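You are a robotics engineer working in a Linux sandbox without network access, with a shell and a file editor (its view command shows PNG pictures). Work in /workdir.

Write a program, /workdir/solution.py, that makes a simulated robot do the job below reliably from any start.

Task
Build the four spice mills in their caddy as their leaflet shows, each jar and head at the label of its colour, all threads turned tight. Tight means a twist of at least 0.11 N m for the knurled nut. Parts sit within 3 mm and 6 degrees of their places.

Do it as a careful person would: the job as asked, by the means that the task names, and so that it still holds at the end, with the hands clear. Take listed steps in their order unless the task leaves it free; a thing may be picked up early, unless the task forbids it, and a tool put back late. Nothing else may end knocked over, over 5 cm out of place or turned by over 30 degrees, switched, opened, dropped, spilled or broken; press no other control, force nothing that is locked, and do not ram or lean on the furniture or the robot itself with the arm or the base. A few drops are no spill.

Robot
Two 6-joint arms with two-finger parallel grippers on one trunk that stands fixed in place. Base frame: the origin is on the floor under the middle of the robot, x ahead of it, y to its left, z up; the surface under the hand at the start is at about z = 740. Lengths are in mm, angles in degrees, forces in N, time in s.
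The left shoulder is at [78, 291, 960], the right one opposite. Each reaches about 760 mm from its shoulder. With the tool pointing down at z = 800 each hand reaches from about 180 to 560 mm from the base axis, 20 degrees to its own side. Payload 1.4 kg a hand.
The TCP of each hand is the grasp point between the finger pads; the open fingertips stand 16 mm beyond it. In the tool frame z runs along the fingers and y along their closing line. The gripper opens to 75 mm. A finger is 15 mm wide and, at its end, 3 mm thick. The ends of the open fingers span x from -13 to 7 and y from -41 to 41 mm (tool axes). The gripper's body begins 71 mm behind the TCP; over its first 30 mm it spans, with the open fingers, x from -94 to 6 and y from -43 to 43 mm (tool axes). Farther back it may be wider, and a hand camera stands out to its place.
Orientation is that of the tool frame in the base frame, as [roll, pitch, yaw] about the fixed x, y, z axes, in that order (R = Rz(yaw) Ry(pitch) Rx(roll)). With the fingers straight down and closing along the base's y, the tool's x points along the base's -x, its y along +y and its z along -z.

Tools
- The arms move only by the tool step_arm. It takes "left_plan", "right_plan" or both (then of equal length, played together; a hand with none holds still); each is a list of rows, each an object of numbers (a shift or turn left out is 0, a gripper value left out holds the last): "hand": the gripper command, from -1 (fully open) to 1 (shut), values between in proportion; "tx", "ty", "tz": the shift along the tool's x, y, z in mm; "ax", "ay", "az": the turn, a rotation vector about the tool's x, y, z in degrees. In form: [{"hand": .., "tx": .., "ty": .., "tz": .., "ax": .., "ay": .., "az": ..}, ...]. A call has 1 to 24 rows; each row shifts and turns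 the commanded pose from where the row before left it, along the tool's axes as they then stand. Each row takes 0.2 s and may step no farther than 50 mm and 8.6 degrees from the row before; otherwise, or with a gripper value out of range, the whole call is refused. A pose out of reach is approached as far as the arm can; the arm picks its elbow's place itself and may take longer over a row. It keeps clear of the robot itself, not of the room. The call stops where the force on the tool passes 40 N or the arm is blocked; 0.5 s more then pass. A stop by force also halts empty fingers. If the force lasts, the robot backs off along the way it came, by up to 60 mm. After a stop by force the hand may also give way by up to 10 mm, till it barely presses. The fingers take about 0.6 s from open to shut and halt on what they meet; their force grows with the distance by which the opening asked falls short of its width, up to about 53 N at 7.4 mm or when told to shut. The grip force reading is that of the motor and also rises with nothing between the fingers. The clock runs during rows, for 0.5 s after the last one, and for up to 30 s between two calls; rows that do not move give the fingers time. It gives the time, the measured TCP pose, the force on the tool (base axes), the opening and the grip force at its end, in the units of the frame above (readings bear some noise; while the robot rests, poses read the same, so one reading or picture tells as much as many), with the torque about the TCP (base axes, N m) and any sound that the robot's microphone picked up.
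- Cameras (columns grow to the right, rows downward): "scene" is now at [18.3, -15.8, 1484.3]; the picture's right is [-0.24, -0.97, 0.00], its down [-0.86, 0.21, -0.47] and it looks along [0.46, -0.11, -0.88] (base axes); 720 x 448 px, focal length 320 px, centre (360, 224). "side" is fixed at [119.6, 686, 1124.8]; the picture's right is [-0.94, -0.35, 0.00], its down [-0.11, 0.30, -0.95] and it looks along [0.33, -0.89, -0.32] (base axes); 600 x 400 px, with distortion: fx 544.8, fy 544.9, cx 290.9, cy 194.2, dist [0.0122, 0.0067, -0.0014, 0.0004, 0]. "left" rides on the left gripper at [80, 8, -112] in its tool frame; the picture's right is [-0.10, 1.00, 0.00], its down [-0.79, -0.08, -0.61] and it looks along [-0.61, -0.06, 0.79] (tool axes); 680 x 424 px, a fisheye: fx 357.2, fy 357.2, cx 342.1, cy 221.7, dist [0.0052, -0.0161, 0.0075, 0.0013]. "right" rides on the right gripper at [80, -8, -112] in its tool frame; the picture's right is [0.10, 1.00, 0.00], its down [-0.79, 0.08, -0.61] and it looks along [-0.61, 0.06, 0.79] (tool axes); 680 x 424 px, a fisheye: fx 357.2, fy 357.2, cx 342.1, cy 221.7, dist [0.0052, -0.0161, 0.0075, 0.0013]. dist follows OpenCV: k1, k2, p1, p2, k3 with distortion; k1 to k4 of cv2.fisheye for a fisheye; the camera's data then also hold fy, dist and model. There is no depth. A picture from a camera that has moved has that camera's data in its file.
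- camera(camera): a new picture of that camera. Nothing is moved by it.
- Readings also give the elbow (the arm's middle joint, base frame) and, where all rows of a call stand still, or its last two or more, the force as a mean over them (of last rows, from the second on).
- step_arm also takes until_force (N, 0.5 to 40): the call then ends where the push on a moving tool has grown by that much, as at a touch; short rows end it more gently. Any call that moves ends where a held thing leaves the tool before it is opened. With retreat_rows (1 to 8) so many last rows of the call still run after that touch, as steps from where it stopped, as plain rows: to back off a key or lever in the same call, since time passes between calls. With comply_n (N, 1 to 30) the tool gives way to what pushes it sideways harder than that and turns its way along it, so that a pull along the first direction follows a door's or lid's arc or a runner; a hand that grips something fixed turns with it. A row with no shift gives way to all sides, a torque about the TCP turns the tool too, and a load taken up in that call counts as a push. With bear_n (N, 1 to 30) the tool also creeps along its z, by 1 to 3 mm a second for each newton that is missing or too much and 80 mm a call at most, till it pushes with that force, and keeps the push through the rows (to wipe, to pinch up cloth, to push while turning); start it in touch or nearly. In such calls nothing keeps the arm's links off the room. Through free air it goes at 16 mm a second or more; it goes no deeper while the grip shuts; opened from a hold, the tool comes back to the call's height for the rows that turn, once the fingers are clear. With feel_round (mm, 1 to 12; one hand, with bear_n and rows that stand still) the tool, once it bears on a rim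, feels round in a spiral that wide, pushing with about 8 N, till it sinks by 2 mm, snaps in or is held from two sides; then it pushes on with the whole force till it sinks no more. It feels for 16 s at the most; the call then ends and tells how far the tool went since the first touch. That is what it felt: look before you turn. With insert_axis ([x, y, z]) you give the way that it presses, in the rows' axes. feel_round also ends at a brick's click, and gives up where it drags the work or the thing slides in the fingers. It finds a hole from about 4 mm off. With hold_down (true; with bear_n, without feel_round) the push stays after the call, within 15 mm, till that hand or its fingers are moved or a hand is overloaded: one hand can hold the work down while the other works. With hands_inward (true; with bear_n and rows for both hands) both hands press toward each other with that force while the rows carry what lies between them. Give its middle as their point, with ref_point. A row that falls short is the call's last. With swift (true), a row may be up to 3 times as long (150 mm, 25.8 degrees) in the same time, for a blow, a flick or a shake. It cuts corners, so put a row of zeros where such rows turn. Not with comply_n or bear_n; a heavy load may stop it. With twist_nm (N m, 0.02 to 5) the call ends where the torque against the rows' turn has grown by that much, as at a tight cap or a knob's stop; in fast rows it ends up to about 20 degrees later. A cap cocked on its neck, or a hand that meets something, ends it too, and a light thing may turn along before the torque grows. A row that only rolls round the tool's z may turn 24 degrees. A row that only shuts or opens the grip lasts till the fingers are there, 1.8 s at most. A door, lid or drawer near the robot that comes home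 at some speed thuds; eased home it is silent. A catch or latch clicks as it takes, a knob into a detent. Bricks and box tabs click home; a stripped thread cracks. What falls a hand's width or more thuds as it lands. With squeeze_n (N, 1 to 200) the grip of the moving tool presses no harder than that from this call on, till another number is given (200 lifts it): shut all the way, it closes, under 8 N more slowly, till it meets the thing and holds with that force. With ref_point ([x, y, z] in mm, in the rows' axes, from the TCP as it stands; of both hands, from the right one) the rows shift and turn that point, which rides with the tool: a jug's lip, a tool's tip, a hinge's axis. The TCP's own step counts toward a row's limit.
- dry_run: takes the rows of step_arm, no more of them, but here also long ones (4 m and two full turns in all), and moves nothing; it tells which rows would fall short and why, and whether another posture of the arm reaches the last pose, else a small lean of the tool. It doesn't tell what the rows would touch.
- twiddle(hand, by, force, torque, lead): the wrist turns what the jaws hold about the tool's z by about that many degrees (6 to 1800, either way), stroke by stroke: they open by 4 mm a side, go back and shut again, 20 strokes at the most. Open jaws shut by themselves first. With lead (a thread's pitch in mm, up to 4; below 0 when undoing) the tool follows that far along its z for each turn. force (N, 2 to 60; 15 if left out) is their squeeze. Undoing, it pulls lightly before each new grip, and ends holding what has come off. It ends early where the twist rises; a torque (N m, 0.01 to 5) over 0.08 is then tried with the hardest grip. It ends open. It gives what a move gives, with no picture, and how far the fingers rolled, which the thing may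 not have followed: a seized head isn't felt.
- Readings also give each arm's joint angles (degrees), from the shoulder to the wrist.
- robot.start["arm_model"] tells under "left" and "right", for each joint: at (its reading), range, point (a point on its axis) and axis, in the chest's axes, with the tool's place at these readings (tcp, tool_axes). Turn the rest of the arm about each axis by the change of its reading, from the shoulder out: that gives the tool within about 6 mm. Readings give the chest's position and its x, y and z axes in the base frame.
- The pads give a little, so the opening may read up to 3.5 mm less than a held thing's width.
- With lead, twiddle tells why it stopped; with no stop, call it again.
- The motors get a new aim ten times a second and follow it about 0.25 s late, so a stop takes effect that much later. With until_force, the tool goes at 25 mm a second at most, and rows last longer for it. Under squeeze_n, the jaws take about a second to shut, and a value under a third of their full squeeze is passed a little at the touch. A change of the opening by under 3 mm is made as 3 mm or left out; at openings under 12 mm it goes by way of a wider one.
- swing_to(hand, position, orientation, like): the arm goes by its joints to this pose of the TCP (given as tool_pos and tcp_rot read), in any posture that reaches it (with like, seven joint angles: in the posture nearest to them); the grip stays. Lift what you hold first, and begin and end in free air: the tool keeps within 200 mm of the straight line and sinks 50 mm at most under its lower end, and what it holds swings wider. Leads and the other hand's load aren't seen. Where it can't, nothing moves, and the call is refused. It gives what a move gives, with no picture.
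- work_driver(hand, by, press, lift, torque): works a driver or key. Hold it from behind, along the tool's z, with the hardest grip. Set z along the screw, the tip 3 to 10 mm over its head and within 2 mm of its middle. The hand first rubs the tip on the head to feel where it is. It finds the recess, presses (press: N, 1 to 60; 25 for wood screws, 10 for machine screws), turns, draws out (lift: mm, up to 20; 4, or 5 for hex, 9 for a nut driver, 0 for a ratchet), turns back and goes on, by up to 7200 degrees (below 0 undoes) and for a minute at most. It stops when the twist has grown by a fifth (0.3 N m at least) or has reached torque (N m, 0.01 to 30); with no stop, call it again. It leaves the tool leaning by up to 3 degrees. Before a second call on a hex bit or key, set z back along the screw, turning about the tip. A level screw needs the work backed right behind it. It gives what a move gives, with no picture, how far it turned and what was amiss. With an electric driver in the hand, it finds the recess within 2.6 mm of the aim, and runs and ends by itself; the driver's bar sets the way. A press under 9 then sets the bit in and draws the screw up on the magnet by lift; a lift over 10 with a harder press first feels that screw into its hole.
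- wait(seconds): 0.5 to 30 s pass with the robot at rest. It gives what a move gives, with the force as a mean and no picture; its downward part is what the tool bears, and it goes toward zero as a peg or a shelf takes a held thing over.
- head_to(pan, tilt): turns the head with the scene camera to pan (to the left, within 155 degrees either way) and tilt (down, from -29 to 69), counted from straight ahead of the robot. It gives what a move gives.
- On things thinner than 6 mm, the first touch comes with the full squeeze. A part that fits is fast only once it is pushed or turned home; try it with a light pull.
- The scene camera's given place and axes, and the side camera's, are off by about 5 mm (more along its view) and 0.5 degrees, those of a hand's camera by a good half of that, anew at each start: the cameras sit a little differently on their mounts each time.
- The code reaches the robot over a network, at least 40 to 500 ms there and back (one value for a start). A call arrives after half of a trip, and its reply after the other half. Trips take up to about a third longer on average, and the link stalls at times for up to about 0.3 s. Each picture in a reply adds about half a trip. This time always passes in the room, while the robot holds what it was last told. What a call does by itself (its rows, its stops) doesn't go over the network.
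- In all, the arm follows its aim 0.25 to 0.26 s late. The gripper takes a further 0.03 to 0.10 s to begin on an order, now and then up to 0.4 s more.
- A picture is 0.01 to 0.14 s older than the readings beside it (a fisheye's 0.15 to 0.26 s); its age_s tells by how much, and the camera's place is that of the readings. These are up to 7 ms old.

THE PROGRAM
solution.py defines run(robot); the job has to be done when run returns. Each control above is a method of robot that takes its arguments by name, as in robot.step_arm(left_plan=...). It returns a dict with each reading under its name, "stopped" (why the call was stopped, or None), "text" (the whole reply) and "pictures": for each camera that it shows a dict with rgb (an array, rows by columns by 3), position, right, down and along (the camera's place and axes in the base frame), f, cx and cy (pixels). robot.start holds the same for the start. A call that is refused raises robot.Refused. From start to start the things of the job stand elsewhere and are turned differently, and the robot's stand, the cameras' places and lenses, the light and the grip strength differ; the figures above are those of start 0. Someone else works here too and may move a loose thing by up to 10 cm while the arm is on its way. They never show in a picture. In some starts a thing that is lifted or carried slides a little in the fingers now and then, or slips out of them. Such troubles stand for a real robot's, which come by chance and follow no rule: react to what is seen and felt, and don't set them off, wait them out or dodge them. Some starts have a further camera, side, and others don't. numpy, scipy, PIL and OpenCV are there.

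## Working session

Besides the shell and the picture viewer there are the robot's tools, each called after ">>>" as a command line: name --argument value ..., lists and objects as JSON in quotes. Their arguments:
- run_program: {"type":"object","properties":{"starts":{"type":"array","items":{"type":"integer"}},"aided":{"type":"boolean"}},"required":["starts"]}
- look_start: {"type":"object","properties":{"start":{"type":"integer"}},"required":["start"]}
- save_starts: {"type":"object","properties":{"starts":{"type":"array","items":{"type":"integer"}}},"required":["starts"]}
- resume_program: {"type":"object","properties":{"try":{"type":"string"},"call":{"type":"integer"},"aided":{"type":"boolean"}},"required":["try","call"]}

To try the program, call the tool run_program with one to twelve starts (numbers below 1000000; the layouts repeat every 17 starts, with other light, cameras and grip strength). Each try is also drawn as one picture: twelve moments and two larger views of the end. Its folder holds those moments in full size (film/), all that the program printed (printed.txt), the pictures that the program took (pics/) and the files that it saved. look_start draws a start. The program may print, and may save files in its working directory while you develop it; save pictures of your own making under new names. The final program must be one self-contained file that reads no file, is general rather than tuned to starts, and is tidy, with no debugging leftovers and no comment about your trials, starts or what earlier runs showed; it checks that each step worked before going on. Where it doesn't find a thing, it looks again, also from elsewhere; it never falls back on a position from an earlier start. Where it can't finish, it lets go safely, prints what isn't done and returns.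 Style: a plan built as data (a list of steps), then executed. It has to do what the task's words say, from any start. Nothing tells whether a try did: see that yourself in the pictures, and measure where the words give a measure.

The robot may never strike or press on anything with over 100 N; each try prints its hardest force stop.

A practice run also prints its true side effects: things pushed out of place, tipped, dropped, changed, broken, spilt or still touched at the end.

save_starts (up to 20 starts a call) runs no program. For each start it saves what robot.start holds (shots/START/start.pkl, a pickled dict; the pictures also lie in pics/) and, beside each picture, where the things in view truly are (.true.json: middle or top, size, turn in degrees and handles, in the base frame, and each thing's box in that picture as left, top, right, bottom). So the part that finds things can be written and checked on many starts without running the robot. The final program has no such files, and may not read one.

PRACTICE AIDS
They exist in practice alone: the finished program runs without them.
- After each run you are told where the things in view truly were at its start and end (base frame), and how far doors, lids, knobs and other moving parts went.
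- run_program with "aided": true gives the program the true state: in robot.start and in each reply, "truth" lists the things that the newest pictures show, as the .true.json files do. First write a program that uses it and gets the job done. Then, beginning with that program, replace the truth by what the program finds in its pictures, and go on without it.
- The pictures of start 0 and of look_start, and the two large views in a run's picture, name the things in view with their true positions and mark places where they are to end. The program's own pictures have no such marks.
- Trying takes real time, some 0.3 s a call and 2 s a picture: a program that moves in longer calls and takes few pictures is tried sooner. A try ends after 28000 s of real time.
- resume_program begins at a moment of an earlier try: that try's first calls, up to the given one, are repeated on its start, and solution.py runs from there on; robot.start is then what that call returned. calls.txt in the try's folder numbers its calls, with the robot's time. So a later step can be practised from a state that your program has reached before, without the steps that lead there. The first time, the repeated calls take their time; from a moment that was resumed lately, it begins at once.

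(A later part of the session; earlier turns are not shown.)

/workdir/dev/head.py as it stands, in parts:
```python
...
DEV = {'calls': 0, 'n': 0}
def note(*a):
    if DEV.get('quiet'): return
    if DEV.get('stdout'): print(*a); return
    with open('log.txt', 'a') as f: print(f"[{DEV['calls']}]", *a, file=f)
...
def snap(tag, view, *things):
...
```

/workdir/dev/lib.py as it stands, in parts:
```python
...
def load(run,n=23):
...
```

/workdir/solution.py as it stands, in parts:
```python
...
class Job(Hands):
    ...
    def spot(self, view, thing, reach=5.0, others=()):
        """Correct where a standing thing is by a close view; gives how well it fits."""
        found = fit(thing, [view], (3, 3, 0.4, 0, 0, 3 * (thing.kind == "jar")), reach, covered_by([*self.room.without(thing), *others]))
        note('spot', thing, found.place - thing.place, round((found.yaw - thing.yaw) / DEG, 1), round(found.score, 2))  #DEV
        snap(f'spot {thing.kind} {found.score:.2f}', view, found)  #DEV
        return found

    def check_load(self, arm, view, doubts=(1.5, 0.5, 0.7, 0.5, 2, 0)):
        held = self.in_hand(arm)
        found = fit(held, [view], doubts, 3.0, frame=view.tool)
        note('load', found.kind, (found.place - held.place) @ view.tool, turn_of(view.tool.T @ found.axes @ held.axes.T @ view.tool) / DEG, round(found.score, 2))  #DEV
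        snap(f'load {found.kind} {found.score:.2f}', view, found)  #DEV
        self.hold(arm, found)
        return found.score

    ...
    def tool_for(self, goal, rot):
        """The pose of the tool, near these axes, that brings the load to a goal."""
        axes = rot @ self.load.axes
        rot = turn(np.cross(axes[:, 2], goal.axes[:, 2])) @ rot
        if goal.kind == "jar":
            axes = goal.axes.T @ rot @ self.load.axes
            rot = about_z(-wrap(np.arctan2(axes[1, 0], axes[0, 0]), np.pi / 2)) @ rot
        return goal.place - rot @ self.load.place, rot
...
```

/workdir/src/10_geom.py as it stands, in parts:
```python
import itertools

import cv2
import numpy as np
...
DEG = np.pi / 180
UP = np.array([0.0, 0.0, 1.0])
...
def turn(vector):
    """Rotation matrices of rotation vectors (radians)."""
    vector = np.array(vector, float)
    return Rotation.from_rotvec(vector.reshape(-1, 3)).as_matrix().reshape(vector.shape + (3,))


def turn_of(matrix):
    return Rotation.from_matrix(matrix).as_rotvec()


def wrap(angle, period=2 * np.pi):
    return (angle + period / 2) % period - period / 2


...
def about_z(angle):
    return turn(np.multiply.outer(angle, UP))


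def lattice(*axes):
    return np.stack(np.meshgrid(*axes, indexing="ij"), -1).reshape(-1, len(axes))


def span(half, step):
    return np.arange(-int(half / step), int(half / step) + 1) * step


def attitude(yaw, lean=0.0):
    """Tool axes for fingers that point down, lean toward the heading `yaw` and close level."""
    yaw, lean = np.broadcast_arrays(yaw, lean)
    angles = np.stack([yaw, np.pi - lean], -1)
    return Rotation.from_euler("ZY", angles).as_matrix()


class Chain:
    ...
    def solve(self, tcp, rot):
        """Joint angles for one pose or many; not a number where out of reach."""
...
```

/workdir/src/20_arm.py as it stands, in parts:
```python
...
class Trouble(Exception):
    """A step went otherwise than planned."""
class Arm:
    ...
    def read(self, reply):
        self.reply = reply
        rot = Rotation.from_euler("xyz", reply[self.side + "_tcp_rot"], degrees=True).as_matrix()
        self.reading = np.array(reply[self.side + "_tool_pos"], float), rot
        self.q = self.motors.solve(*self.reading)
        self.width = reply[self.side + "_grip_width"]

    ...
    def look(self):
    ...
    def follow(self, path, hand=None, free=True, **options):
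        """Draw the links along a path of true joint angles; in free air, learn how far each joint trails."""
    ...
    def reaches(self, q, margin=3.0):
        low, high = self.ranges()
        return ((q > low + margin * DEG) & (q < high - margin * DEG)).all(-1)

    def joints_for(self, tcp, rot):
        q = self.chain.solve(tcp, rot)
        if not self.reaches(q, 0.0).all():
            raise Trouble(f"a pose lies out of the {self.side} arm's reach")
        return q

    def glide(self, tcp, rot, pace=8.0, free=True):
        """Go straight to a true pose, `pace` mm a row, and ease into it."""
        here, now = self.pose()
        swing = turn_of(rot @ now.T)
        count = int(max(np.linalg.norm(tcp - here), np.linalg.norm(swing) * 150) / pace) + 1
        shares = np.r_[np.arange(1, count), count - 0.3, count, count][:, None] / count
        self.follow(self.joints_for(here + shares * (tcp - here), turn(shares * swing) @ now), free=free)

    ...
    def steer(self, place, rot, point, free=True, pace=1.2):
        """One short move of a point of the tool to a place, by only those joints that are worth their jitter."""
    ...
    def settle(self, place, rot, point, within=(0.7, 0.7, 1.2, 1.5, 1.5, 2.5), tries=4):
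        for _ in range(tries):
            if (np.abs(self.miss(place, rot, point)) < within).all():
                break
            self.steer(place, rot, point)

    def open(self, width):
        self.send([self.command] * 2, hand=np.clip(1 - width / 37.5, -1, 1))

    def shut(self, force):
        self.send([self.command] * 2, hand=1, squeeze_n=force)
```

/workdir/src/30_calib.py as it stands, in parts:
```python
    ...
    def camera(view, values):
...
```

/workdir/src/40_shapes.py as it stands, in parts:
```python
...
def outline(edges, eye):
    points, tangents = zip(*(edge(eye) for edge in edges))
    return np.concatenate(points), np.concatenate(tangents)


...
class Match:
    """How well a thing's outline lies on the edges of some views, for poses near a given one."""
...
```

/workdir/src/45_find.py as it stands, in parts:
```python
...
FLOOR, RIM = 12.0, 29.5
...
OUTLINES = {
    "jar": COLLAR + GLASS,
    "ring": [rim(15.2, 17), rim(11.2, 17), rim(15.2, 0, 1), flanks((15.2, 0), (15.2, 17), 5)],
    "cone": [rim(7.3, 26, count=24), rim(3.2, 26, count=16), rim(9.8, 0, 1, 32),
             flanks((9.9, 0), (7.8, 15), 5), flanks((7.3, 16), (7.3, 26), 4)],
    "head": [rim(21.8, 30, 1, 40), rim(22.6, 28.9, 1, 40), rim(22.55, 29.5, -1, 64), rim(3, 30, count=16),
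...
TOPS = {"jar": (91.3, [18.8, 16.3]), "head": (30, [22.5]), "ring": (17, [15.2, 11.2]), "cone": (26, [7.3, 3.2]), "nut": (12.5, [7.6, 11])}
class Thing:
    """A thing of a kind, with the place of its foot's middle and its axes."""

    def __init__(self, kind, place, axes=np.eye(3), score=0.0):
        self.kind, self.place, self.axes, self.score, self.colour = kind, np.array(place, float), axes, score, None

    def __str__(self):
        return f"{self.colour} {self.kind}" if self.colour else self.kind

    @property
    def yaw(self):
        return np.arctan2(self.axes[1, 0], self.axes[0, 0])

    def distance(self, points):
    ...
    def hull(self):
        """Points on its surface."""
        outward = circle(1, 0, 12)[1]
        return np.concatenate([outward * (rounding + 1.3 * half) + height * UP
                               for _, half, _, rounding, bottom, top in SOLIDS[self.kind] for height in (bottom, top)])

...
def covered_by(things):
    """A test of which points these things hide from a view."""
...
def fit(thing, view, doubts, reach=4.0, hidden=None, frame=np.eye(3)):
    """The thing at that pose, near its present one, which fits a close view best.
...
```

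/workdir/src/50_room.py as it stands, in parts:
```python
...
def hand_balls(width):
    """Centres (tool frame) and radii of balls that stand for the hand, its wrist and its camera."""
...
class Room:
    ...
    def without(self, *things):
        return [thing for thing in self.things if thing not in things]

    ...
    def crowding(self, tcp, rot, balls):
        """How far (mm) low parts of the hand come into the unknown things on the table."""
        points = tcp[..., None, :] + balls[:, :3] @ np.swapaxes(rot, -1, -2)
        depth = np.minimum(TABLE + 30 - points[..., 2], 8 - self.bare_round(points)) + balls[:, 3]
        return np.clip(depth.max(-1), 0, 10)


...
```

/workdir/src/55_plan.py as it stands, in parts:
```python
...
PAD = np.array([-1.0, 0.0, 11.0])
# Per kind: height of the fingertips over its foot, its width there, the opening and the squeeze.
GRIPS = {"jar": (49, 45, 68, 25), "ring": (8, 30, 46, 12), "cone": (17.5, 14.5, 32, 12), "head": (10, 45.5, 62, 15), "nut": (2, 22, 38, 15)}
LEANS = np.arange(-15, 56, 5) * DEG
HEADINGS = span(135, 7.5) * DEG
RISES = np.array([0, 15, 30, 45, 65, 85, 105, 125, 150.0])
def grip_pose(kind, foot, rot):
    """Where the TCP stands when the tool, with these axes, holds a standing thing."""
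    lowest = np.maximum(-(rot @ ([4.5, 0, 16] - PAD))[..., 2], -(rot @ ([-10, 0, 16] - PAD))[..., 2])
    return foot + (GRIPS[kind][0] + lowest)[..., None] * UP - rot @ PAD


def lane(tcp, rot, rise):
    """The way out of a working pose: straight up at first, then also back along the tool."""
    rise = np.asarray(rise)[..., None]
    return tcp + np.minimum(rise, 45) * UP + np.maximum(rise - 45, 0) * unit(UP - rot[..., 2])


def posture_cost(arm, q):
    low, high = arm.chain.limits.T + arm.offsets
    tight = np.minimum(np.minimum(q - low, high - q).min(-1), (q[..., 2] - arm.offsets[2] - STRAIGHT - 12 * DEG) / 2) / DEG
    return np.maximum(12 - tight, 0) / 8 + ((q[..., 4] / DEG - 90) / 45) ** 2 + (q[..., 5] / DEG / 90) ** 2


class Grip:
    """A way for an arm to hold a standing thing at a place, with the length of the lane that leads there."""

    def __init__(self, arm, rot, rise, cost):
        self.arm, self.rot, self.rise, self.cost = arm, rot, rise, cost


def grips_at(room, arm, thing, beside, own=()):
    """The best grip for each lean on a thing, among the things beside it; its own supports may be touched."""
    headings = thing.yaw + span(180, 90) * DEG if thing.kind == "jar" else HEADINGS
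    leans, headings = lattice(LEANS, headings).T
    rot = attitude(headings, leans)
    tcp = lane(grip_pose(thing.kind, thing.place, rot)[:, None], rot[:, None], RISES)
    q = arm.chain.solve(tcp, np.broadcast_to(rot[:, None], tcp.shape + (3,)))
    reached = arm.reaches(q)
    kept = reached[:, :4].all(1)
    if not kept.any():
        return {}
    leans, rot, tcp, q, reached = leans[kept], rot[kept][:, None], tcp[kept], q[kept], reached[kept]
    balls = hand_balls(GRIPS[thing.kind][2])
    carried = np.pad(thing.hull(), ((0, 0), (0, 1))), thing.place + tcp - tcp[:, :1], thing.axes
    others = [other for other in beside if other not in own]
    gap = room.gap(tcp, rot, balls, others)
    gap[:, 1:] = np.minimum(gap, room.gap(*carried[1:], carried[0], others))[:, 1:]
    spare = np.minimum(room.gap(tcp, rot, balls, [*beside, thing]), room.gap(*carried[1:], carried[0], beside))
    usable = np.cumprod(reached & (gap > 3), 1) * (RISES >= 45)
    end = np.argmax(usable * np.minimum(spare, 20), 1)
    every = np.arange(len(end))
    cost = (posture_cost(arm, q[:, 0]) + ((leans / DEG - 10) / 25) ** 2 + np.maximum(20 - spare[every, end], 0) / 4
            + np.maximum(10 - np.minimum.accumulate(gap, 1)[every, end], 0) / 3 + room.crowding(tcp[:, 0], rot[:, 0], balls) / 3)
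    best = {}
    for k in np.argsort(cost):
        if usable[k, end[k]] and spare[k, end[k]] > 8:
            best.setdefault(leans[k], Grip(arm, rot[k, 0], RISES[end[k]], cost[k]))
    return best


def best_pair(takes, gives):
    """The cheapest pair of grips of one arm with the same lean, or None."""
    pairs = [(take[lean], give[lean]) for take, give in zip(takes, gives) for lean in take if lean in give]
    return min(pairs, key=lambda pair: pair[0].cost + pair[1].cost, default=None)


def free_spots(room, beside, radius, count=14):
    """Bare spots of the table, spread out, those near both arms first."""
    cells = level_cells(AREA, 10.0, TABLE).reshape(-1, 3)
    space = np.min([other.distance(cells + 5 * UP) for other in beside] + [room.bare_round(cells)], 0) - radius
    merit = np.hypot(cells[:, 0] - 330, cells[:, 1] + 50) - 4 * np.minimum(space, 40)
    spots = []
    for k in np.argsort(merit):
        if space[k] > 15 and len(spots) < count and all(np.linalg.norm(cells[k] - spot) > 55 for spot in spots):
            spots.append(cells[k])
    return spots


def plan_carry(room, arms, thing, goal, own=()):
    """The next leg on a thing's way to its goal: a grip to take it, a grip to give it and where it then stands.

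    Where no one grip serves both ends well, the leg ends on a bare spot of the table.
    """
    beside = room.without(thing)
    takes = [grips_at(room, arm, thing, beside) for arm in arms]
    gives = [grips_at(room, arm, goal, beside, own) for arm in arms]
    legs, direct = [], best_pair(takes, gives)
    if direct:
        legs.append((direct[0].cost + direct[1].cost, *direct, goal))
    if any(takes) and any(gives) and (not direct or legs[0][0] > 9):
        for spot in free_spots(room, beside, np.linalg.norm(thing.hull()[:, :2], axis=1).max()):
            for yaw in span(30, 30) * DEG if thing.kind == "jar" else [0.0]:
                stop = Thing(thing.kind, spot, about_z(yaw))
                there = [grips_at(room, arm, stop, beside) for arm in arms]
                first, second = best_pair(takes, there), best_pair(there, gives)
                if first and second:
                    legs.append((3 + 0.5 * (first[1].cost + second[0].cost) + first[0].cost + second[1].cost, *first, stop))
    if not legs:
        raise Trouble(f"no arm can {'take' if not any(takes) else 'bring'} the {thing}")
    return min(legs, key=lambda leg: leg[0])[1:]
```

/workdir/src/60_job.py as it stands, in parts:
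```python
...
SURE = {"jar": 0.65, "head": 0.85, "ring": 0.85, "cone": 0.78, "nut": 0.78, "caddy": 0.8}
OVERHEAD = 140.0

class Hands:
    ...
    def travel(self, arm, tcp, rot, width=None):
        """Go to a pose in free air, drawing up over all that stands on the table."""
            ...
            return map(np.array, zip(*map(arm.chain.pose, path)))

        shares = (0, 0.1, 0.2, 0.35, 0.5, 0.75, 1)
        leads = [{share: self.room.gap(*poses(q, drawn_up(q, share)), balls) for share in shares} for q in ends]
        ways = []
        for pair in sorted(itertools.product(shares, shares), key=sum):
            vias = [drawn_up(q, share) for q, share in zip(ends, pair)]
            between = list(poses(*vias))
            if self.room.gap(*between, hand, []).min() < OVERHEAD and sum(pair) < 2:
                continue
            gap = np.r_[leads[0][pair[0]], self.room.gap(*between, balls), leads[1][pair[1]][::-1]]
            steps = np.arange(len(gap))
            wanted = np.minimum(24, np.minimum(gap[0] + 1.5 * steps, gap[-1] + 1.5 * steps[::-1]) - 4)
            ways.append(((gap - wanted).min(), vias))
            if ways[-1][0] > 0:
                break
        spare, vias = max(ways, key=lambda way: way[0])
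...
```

View /workdir/v/a.png

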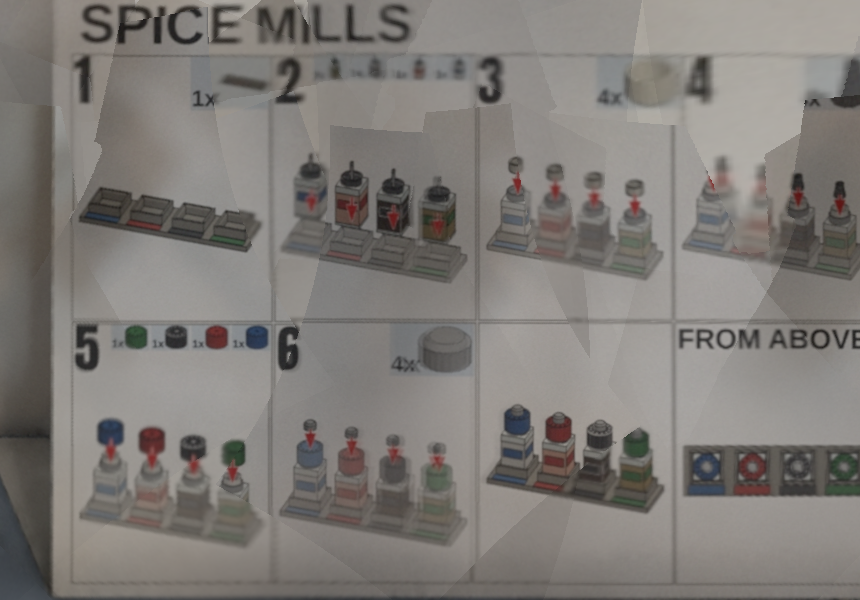

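```bash
cd /workdir && cp -r src dev/src_old && python - <<'E'
import re
p='src/55_plan.py'; s=open(p).read()
a=s.index('class Grip:'); b=s.index('def best_pair')
s=s[:a]+'''class Grip:
    """A way for an arm to hold a standing thing: the tool's axes, the length of its lane, and how far it can turn there."""

    def __init__(self, arm, rot, rise, arc, cost):
        self.arm, self.rot, self.rise, self.arc, self.cost = arm, rot, rise, arc, cost

    def pose(self, thing, rise=0.0):
        return lane(grip_pose(thing.kind, thing.place, self.rot), self.rot, rise), self.rot


def free_arcs(room, arm, nut, rot, others):
    """For each lean and heading, how far the tool can turn clockwise about a nut."""
    free = True
    for rise in (-4, 14):
        tcp = grip_pose("nut", nut.place + rise * UP, rot)
        free &= arm.reaches(arm.chain.solve(tcp, rot)) & (room.gap(tcp, rot, hand_balls(GRIPS["nut"].opening), others) > 6)
    free = free.reshape(len(LEANS), -1)
    arcs = np.zeros(free.shape)
    for k in range(1, len(HEADINGS)):
        arcs[:, k] = (arcs[:, k - 1] + HEADINGS[k] - HEADINGS[k - 1]) * (free[:, k] & free[:, k - 1])
    return np.minimum(arcs, 180 * DEG).ravel()


def grips_at(room, arm, thing, beside):
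    """The best grip for each lean on a thing, among the things beside it; its supports may be touched."""
    headings = thing.yaw + span(180, 90) * DEG if thing.kind == "jar" else HEADINGS
    leans, headings = lattice(LEANS, headings).T
    rot = attitude(headings, leans)
    others = [other for other in beside if other not in thing.supports]
    screwed = thing.kind == "nut" and bool(thing.supports)
    arcs = free_arcs(room, arm, thing, rot, others) if screwed else np.full(len(rot), np.pi)
    tcp = lane(grip_pose(thing.kind, thing.place, rot)[:, None], rot[:, None], RISES)
    q = arm.chain.solve(tcp, np.broadcast_to(rot[:, None], tcp.shape + (3,)))
    reached = arm.reaches(q)
    kept = reached[:, :4].all(1) & (arcs > 50 * DEG)
    if not kept.any():
        return {}
    leans, arcs, rot, tcp, q, reached = leans[kept], arcs[kept], rot[kept][:, None], tcp[kept], q[kept], reached[kept]
    balls = hand_balls(GRIPS[thing.kind].opening)
    carried = thing.place + tcp - tcp[:, :1], thing.axes, np.pad(thing.hull(), ((0, 0), (0, 1)))
    gap = room.gap(tcp, rot, balls, others)
    gap[:, 1:] = np.minimum(gap, room.gap(*carried, others))[:, 1:]
    spare = np.minimum(room.gap(tcp, rot, balls, [*beside, thing]), room.gap(*carried, beside))
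    usable = np.cumprod(reached & (gap > 3), 1) * (RISES >= 45)
    end = np.argmax(usable * np.minimum(spare, 20), 1)
    every = np.arange(len(end))
    cost = (posture_cost(arm, q[:, 0]) + ((leans / DEG - 10) / 25) ** 2 + np.maximum(20 - spare[every, end], 0) / 4
            + np.maximum(10 - np.minimum.accumulate(gap, 1)[every, end], 0) / 3 + room.crowding(tcp[:, 0], rot[:, 0], balls) / 3
            + (np.pi - arcs) / (35 * DEG))
    best = {}
    for k in np.argsort(cost):
        if usable[k, end[k]] and spare[k, end[k]] > 8:
            best.setdefault(leans[k], Grip(arm, rot[k, 0], RISES[end[k]], arcs[k], cost[k]))
    return best


'''+s[b:]
a=s.index('def best_pair'); b=s.index('def free_spots')
s=s[:a]+'''def grips_on(room, arms, thing, beside):
    return {(arm.side, lean): grip for arm in arms.values() for lean, grip in grips_at(room, arm, thing, beside).items()}


def least_cost(grips):
    return min((grip.cost for grip in grips.values()), default=HOPELESS)


def best_pair(takes, gives):
    """The cost and the two grips of the cheapest pair that has arm and lean in common."""
    pairs = [(takes[key].cost + gives[key].cost, takes[key], gives[key]) for key in takes if key in gives]
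    return min(pairs, key=lambda pair: pair[0], default=(HOPELESS, None, None))


'''+s[b:]
a=s.index('def plan_carry')
s=s[:a]+'''def stops_for(room, arms, thing, beside):
    """The thing as it would stand on each bare spot, with the grips on it there."""
    for spot in free_spots(room, beside, np.linalg.norm(thing.hull()[:, :2], axis=1).max()):
        for yaw in span(30, 30) * DEG if thing.kind == "jar" else [0.0]:
            stop = Thing(thing.kind, spot, about_z(yaw))
            yield stop, grips_on(room, arms, stop, beside)


def plan_carry(room, arms, thing, goal):
    """The next leg on a thing's way to its goal: a grip to take it, a grip to give it and where it then stands.

    Where no one grip serves both ends well, the leg ends on a bare spot of the table.
    """
    beside = room.without(thing)
    takes, gives = grips_on(room, arms, thing, beside), grips_on(room, arms, goal, beside)
    legs = [(*best_pair(takes, gives), goal)]
    if legs[0][0] > least_cost(takes) + least_cost(gives) + 4:
        for stop, there in stops_for(room, arms, thing, beside):
            (first, take, put), (second, retake, _) = best_pair(takes, there), best_pair(there, gives)
            if take and retake:
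                legs.append((3 + first + second - 0.5 * (put.cost + retake.cost), take, put, stop))
    _, take, give, end = min(legs, key=lambda leg: leg[0])
    if take is None:
        raise Trouble(f"no arm can {'bring' if takes else 'take'} the {thing}")
    return take, give, end
'''
s=s.replace('''# Per kind: height of the fingertips over its foot, its width there, the opening and the squeeze.
GRIPS = {"jar": (49, 45, 68, 25), "ring": (8, 30, 46, 12), "cone": (17.5, 14.5, 32, 12), "head": (10, 45.5, 62, 15), "nut": (2, 22, 38, 15)}
''','''# The height of the fingertips over a thing's foot, its width there, the opening and the squeeze.
Hold = namedtuple("Hold", "height width opening squeeze")
GRIPS = {"jar": Hold(49, 44.7, 68, 30), "ring": Hold(8, 29.4, 46, 15), "cone": Hold(17.5, 14.3, 32, 15),
         "head": Hold(10, 44.7, 62, 18), "nut": Hold(2.5, 21.2, 38, 18)}
HOPELESS = 100.0
''').replace("GRIPS[kind][0]","GRIPS[kind].height")
open(p,'w').write(s)

p='src/10_geom.py'; s=open(p).read()
s=s.replace("import itertools\n","import itertools\nfrom collections import namedtuple\n"); open(p,'w').write(s)

p='src/45_find.py'; s=open(p).read()
s=s.replace('''    """A thing of a kind, with the place of its foot's middle and its axes."""

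    def __init__(self, kind, place, axes=np.eye(3), score=0.0):
        self.kind, self.place, self.axes, self.score, self.colour = kind, np.array(place, float), axes, score, None
''','''    """A thing of a kind, with the place of its foot's middle, its axes and the things that it stands on."""

    colour, supports = None, ()

    def __init__(self, kind, place, axes=np.eye(3), score=0.0):
        self.kind, self.place, self.axes, self.score = kind, np.array(place, float), axes, score
''')
open(p,'w').write(s)

p='src/60_job.py'; s=open(p).read()
s=s.replace("OVERHEAD = 140.0","OVERHEAD = 134.0").replace("self.room.gap(*between, hand, []).min()","self.room.gap(*between, balls, []).min()")
open(p,'w').write(s)
E
cat > src/70_skills.py <<'E'


# ---------------------------------------------------------------- taking and giving

# A part's seat over the jar's foot; over that seat, the heights of the mouth that it enters, of the aim and of the release.
WayIn = namedtuple("WayIn", "seat mouth aim release")
WAYS_IN = {"jar": WayIn(0, 17.5, 32, 0), "ring": WayIn(85, 6.3, 45, 0.5), "cone": WayIn(85, 34.5, 50, 4),
           "head": WayIn(83, 9, 45, 0.5), "nut": WayIn(113, 5.8, 22, 0)}
NUDGES = [(0, 0), (0, 0), (2, 0), (-2, 0), (0, 2), (0, -2), (4, 0), (-4, 0)]
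FAINT = 0.55


class Missing(Trouble):
    """A thing is not where it was last seen."""

    def __init__(self, thing):
        super().__init__(f"the {thing} is not where it was")
        self.thing = thing


class Skills(Hands):
    """Taking, bringing and screwing, each steered by the hand's camera."""

    def in_hand(self, arm):
        tcp, rot = arm.pose()
        return Thing(self.load.kind, tcp + rot @ self.load.place, rot @ self.load.axes)

    def hold(self, arm, thing):
        tcp, rot = arm.pose()
        self.load = Thing(thing.kind, (thing.place - tcp) @ rot, rot.T @ thing.axes)

    def holds(self, arm, kind):
        return abs(arm.width - GRIPS[kind].width) < 3

    def spot(self, view, thing, doubt=3.0, hiding=()):
        """Correct where a standing thing is by a close view; gives the shift."""
        turning = {"jar": 1.0, "caddy": 0.15}.get(thing.kind, 0.0) * doubt
        found = fit(thing, view, (doubt, doubt, 0, 0, 0, turning), 2 + doubt, covered_by([*self.room.without(thing), *hiding]))
        note('spot', thing, found.place - thing.place, round((found.yaw - thing.yaw) / DEG, 1), round(found.score, 2))  #DEV
        snap(f'spot {thing.kind} {found.score:.2f}', view, found, *hiding)  #DEV
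        if found.score < FAINT:
            raise Missing(thing)
        shift = found.place - thing.place
        thing.place, thing.axes = found.place, found.axes
        return shift

    def check_neighbours(self, view, thing):
        """Make sure that the loose things round a thing still stand where they did."""
        scores = []  #DEV
        for other in self.room.without(thing):
            if other.kind in TOPS and not other.supports and np.linalg.norm(other.place - view.place) < 300:
                match = Match(OUTLINES[other.kind], [view], other.place, other.axes, covered_by(self.room.without(other)))
                whole = len(outline(OUTLINES[other.kind], (view.place - other.place) @ other.axes)[0])
                if match.count > 0.8 * whole:
                    score = match(other.place + lattice(span(5, 1), span(5, 1), [0]), other.axes).max()
                    scores.append((other.kind, round(float(score), 2)))  #DEV
                    if score < 0.4:
                        snap(f'neighbour {other.kind} {score:.2f}', view, other)  #DEV
                        raise Missing(other)
        note('neighbours', scores)  #DEV

    def check_load(self, arm, view):
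        """Correct how the load sits in the fingers by a view."""
        held = self.in_hand(arm)
        if not self.holds(arm, held.kind):
            snap(f'lost {held.kind}', view, held)  #DEV
            raise Trouble(f"the {held} has slipped out")
        found = fit(held, view, (1.0, 0.4, 0.7, 0.4, 2, 0), 3.0, frame=view.tool)
        if found.score < 0.85:
            found = max(found, fit_slid(held, view), key=lambda thing: thing.score)
        note('load', found.kind, (found.place - held.place) @ view.tool, turn_of(view.tool.T @ found.axes @ held.axes.T @ view.tool) / DEG, round(found.score, 2), arm.width)  #DEV
        snap(f'load {found.kind} {found.score:.2f}', view, found)  #DEV
        self.hold(arm, found)

    def take(self, thing, grip):
        """Go down a grip's lane, shut the fingers on a thing and lift it."""
        arm, hold = grip.arm, GRIPS[thing.kind]
        self.travel(arm, *grip.pose(thing, grip.rise), hold.opening)
        view, yaw = arm.look(), thing.yaw
        self.spot(view, thing)
        self.check_neighbours(view, thing)
        if thing.kind == "jar":
            grip.rot = about_z(thing.yaw - yaw) @ grip.rot
        if grip.rise > 45:
            arm.glide(*grip.pose(thing, 45))
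            self.spot(arm.look(), thing)
        arm.glide(*grip.pose(thing, 3), free=False)
        self.spot(arm.look(), thing, 2.0)
        tcp, rot = grip.pose(thing, 1)
        arm.settle(tcp + rot @ PAD, rot, PAD, (1.2, 1.2, 1.2, 2, 2, 2.5), 3)
        miss = arm.miss(tcp + rot @ PAD, rot, PAD)
        note('take miss', miss, felt(arm))  #DEV
        if np.linalg.norm(miss[:3]) > 4:
            raise Trouble(f"the fingers do not get down to the {thing}")
        arm.shut(hold.squeeze)
        note('shut', felt(arm))  #DEV
        if not self.holds(arm, thing.kind):
            raise Trouble(f"the fingers did not get hold of the {thing}")
        self.hold(arm, thing)
        self.load.place[1] = 0
        self.carried = thing
        self.room.things.remove(thing)
        self.leave(thing, grip)
        note('lifted', self.load.place, felt(arm))  #DEV

    def leave(self, thing, grip):
        for rise in sorted({45, grip.rise}):
            grip.arm.glide(*grip.pose(thing, rise))

    def tool_for(self, goal, rot):
        """The pose of the tool, near these axes, that brings the load to a goal."""
        axes = rot @ self.load.axes
        rot = turn(np.cross(axes[:, 2], goal.axes[:, 2])) @ rot
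        if goal.kind == "jar":
            axes = goal.axes.T @ rot @ self.load.axes
            rot = about_z(-wrap(np.arctan2(axes[1, 0], axes[0, 0]), np.pi / 2)) @ rot
        return goal.place - rot @ self.load.place, rot

    def sight(self, arm, goal, doubt, resting=None):
        """Correct the load and its goal by one view; a load that rests on the mouth also tells the goal's height."""
        view = arm.look()
        self.check_load(arm, view)
        if goal.supports:
            base, held = goal.supports[-1] if goal.kind == "nut" else goal.supports[min(1, len(goal.supports) - 1)], self.in_hand(arm)
            seen, offset = Thing(base.kind, base.place, base.axes), (goal.place - base.place) @ base.axes
            if resting is not None:
                seen.place[2] += held.place[2] - resting - goal.place[2]
            level, base.place = base.place[2], seen.place
            try:
                self.spot(view, base, doubt, [held])
                goal.place = base.place + base.axes @ offset
            finally:
                base.place[2] = level
            if goal.kind == "jar":
                goal.axes = base.axes

    def lower(self, grip, goal, height, nudge=(0, 0)):
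        """Steer the load toward a height over its goal; gives how far it then stands from the goal."""
        arm, rot = grip.arm, self.tool_for(goal, grip.rot)[1]
        across = np.cross(rot[:, 1], UP) * nudge[0] + rot[:, 1] * nudge[1]
        arm.steer(goal.place + across + height * UP, rot, self.load.place, free=False)
        note('lower', round(height, 1), nudge, self.in_hand(arm).place - goal.place, felt(arm))  #DEV
        return self.in_hand(arm).place - goal.place

    def bring(self, grip, goal, mouth, aim):
        """Carry the load down a grip's lane to just over the mouth of its goal."""
        arm = grip.arm
        tcp, rot = self.tool_for(goal, grip.rot)
        self.travel(arm, lane(tcp, rot, grip.rise), rot)
        self.sight(arm, goal, 3.0)
        if grip.rise > aim + 10:
            for rise in sorted({max(aim, 45), aim}, reverse=True):
                tcp, rot = self.tool_for(goal, grip.rot)
                arm.glide(lane(tcp, rot, rise), rot)
            self.sight(arm, goal, 2.0)
        tcp, rot = self.tool_for(goal, grip.rot)
        arm.glide(tcp + (mouth + 7) * UP, rot, 4)
        self.sight(arm, goal, 1.0)
        for height in (4.5, 3, 2):
            if np.linalg.norm(self.lower(grip, goal, mouth + height)[:2]) < 0.8:
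                break

    def insert(self, grip, goal):
        """Bring the load through its mouth down to its seat, feeling for the way in where it is held up."""
        way = WAYS_IN[goal.kind]
        self.bring(grip, goal, way.mouth, way.aim)
        inside, passed = max(way.mouth - 9, 0.5), max(way.mouth - 5, 2.8)
        for nudge in NUDGES:
            if self.lower(grip, goal, inside, nudge)[2] < passed or self.lower(grip, goal, inside - 2, nudge)[2] < passed:
                break
            self.sight(grip.arm, goal, 1.5, way.mouth)
        else:
            raise Trouble(f"the {goal} does not go in")
        if inside > way.release + 3:
            tcp, rot = self.tool_for(goal, grip.rot)
            grip.arm.glide(tcp + way.release * UP, rot, 3, free=False)
            note('seated', self.in_hand(grip.arm).place - goal.place, felt(grip.arm))  #DEV
            if self.in_hand(grip.arm).place[2] > goal.place[2] + way.release + 4:
                raise Trouble(f"the {goal} sticks on its way in")

    def let_go(self, arm, goal):
        """Open the fingers, and note that what they carried now stands at a goal."""
        arm.open(GRIPS[goal.kind].width + 15)
        thing, self.carried, self.load = self.carried, None, None
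        thing.place, thing.axes, thing.supports = goal.place, goal.axes, goal.supports
        self.room.things.append(thing)

    def set_down(self, grip, stop):
        """Stand the load on the table."""
        self.bring(grip, stop, 0, 45)
        if min(self.lower(grip, stop, height)[2] for height in (0, -2)) > 4:
            raise Trouble(f"something lies under the {stop}")
        self.let_go(grip.arm, stop)
        self.leave(stop, grip)

    def seating(self, view, part):
        """How high (mm) and how aslant (degrees) a part stands in its seat, by a view."""
        base = part.supports[-1] if part.kind == "nut" else part.supports[min(1, len(part.supports) - 1)]
        level = base.place[2] + (FLOOR if part.kind == "jar" else WAYS_IN[part.kind].seat - WAYS_IN[base.kind].seat)
        part.place = part.place + self.spot(view, base, 2.0)
        if part.kind != "jar":
            part.place[:2] = base.place[:2]
        play = {"jar": (1.2, 1.2, 3, 2, 2, 2), "nut": (0.15, 0.15, 2, 0.5, 0.5, 0)}.get(part.kind, (0.4, 0.4, 3, 2, 2, 0))
        found = fit(part, view, play, 4, covered_by(self.room.without(part)))
        height, slant = found.place[2] - level, np.arccos(found.axes[2, 2]) / DEG
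        note('seating', part, found.place - part.place, 'height', round(height, 2), 'slant', round(slant, 1), 'score', round(found.score, 2))  #DEV
        snap(f'seat {part.kind} {found.score:.2f} h{height:.1f}', view, found, base)  #DEV
        if found.score < FAINT:
            raise Missing(part)
        if part.kind == "jar":
            part.place[:2], part.axes = found.place[:2], about_z(found.yaw)
        return height, slant

    def swing(self, arm, place, point, rot, start, end):
        """Turn the tool about the upright through a place, where a point of the tool stays."""
        rots = about_z(np.r_[np.linspace(start, end, int(abs(end - start) / DEG / 6.5) + 2)[1:], end]) @ rot
        arm.follow(arm.joints_for(place - rots @ point, rots), free=False)
        return arm.reply[arm.side + "_moment"][2]

    def start_thread(self, grip, goal):
        """Set the nut in hand on its spindle and give it a first turn."""
        arm, way = grip.arm, WAYS_IN["nut"]
        for _ in range(3):
            self.bring(grip, goal, way.mouth, way.aim)
            for nudge in NUDGES:
                self.lower(grip, goal, way.mouth - 2.5, nudge)
                self.lower(grip, goal, way.mouth - 4.5, nudge)
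                self.sight(arm, goal, 1.5, way.mouth)
                offset = self.in_hand(arm).place - goal.place
                note('nut offset', offset)  #DEV
                if np.linalg.norm(offset[:2]) < 0.9:
                    break
            rot = self.tool_for(goal, grip.rot)[1]
            self.swing(arm, goal.place + (way.mouth - 4.5) * UP, self.load.place, rot, 0, -grip.arc)
            note('first turn', self.in_hand(arm).place - goal.place, felt(arm))  #DEV
            self.sight(arm, goal, 1.5, way.mouth - 0.8)
            offset = self.in_hand(arm).place - goal.place
            note('nut offset after', offset)  #DEV
            caught, point = np.linalg.norm(offset[:2]) < 1.5, self.load.place
            if caught:
                goal.place[2] += 5
                self.let_go(arm, goal)
            self.swing(arm, goal.place + (5 if caught else 9) * UP, point, rot, -grip.arc, 0)
            if caught:
                return
            self.leave(goal, grip)
        raise Trouble("the nut does not take its thread")

    def turn_tight(self, nut, grip):
        """Turn a nut down stroke by stroke, till it lies on its head and the twist has grown well past tight."""
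        arm, head, rot = grip.arm, nut.supports[-1], grip.rot
        point = (nut.place - grip.pose(nut)[0]) @ rot
        running, squeeze, twisted, idle = [0.06], 30, False, 0
        for _ in range(45):
            height, _ = self.seating(arm.look(), nut)
            nut.place[2] = head.place[2] + 30 + np.clip(height, 0, 6)
            if twisted and height < 1.5:
                return
            idle += height < 0.4 or twisted
            if idle > 2:
                squeeze, idle = min(squeeze + 10, 50), 0
            arm.settle(nut.place + 1.5 * UP, rot, point, (1.0, 1.0, 1.2, 2, 2, 5), 3)
            arm.shut(squeeze)
            if not self.holds(arm, "nut"):
                raise Trouble("the fingers did not get hold of the nut")
            tcp, now = arm.pose()
            held, twists, angle = (nut.place - tcp) @ now * [1, 0, 1], [], 0.0
            before = felt(arm)  #DEV
            for end in np.linspace(0, -grip.arc, 2 if height > 1.5 else int(grip.arc / DEG / 35) + 2)[1:]:
                twists.append(self.swing(arm, nut.place - 1.0 * UP, held, rot, angle, end))
                angle, twisted = end, (np.array(twists) > np.median(running) + 0.15).sum() >= 2
                if twisted:
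                    break
            if height > 1.5:
                running += twists
            note('stroke', round(height, 2), squeeze, 'twists', twists, 'held', held - point, self.in_tool(arm, held) - nut.place, before, felt(arm))  #DEV
            arm.open(GRIPS["nut"].opening)
            self.swing(arm, nut.place + 4 * UP, point, rot, angle, 0)
        raise Trouble("the nut does not get tight")

    def in_tool(self, arm, point):  #DEV
        tcp, rot = arm.pose(); return tcp + rot @ point  #DEV
E
cat >> dev/head.py <<'E'
def felt(arm):
    r = arm.reply; s = arm.side
    extra = [k + str(v) for k, v in r.items() if not (k.startswith(('left', 'right', 'chest', 'head')) or k in ('time', 'text', 'pictures', 'stopped'))]
    return f"F{np.array(r[s + '_ft_force'])} Mz{r[s + '_moment'][2]} w{arm.width} g{r[s + '_grasp_force']} {extra or ''}"
E
```

```text
(no output)
```

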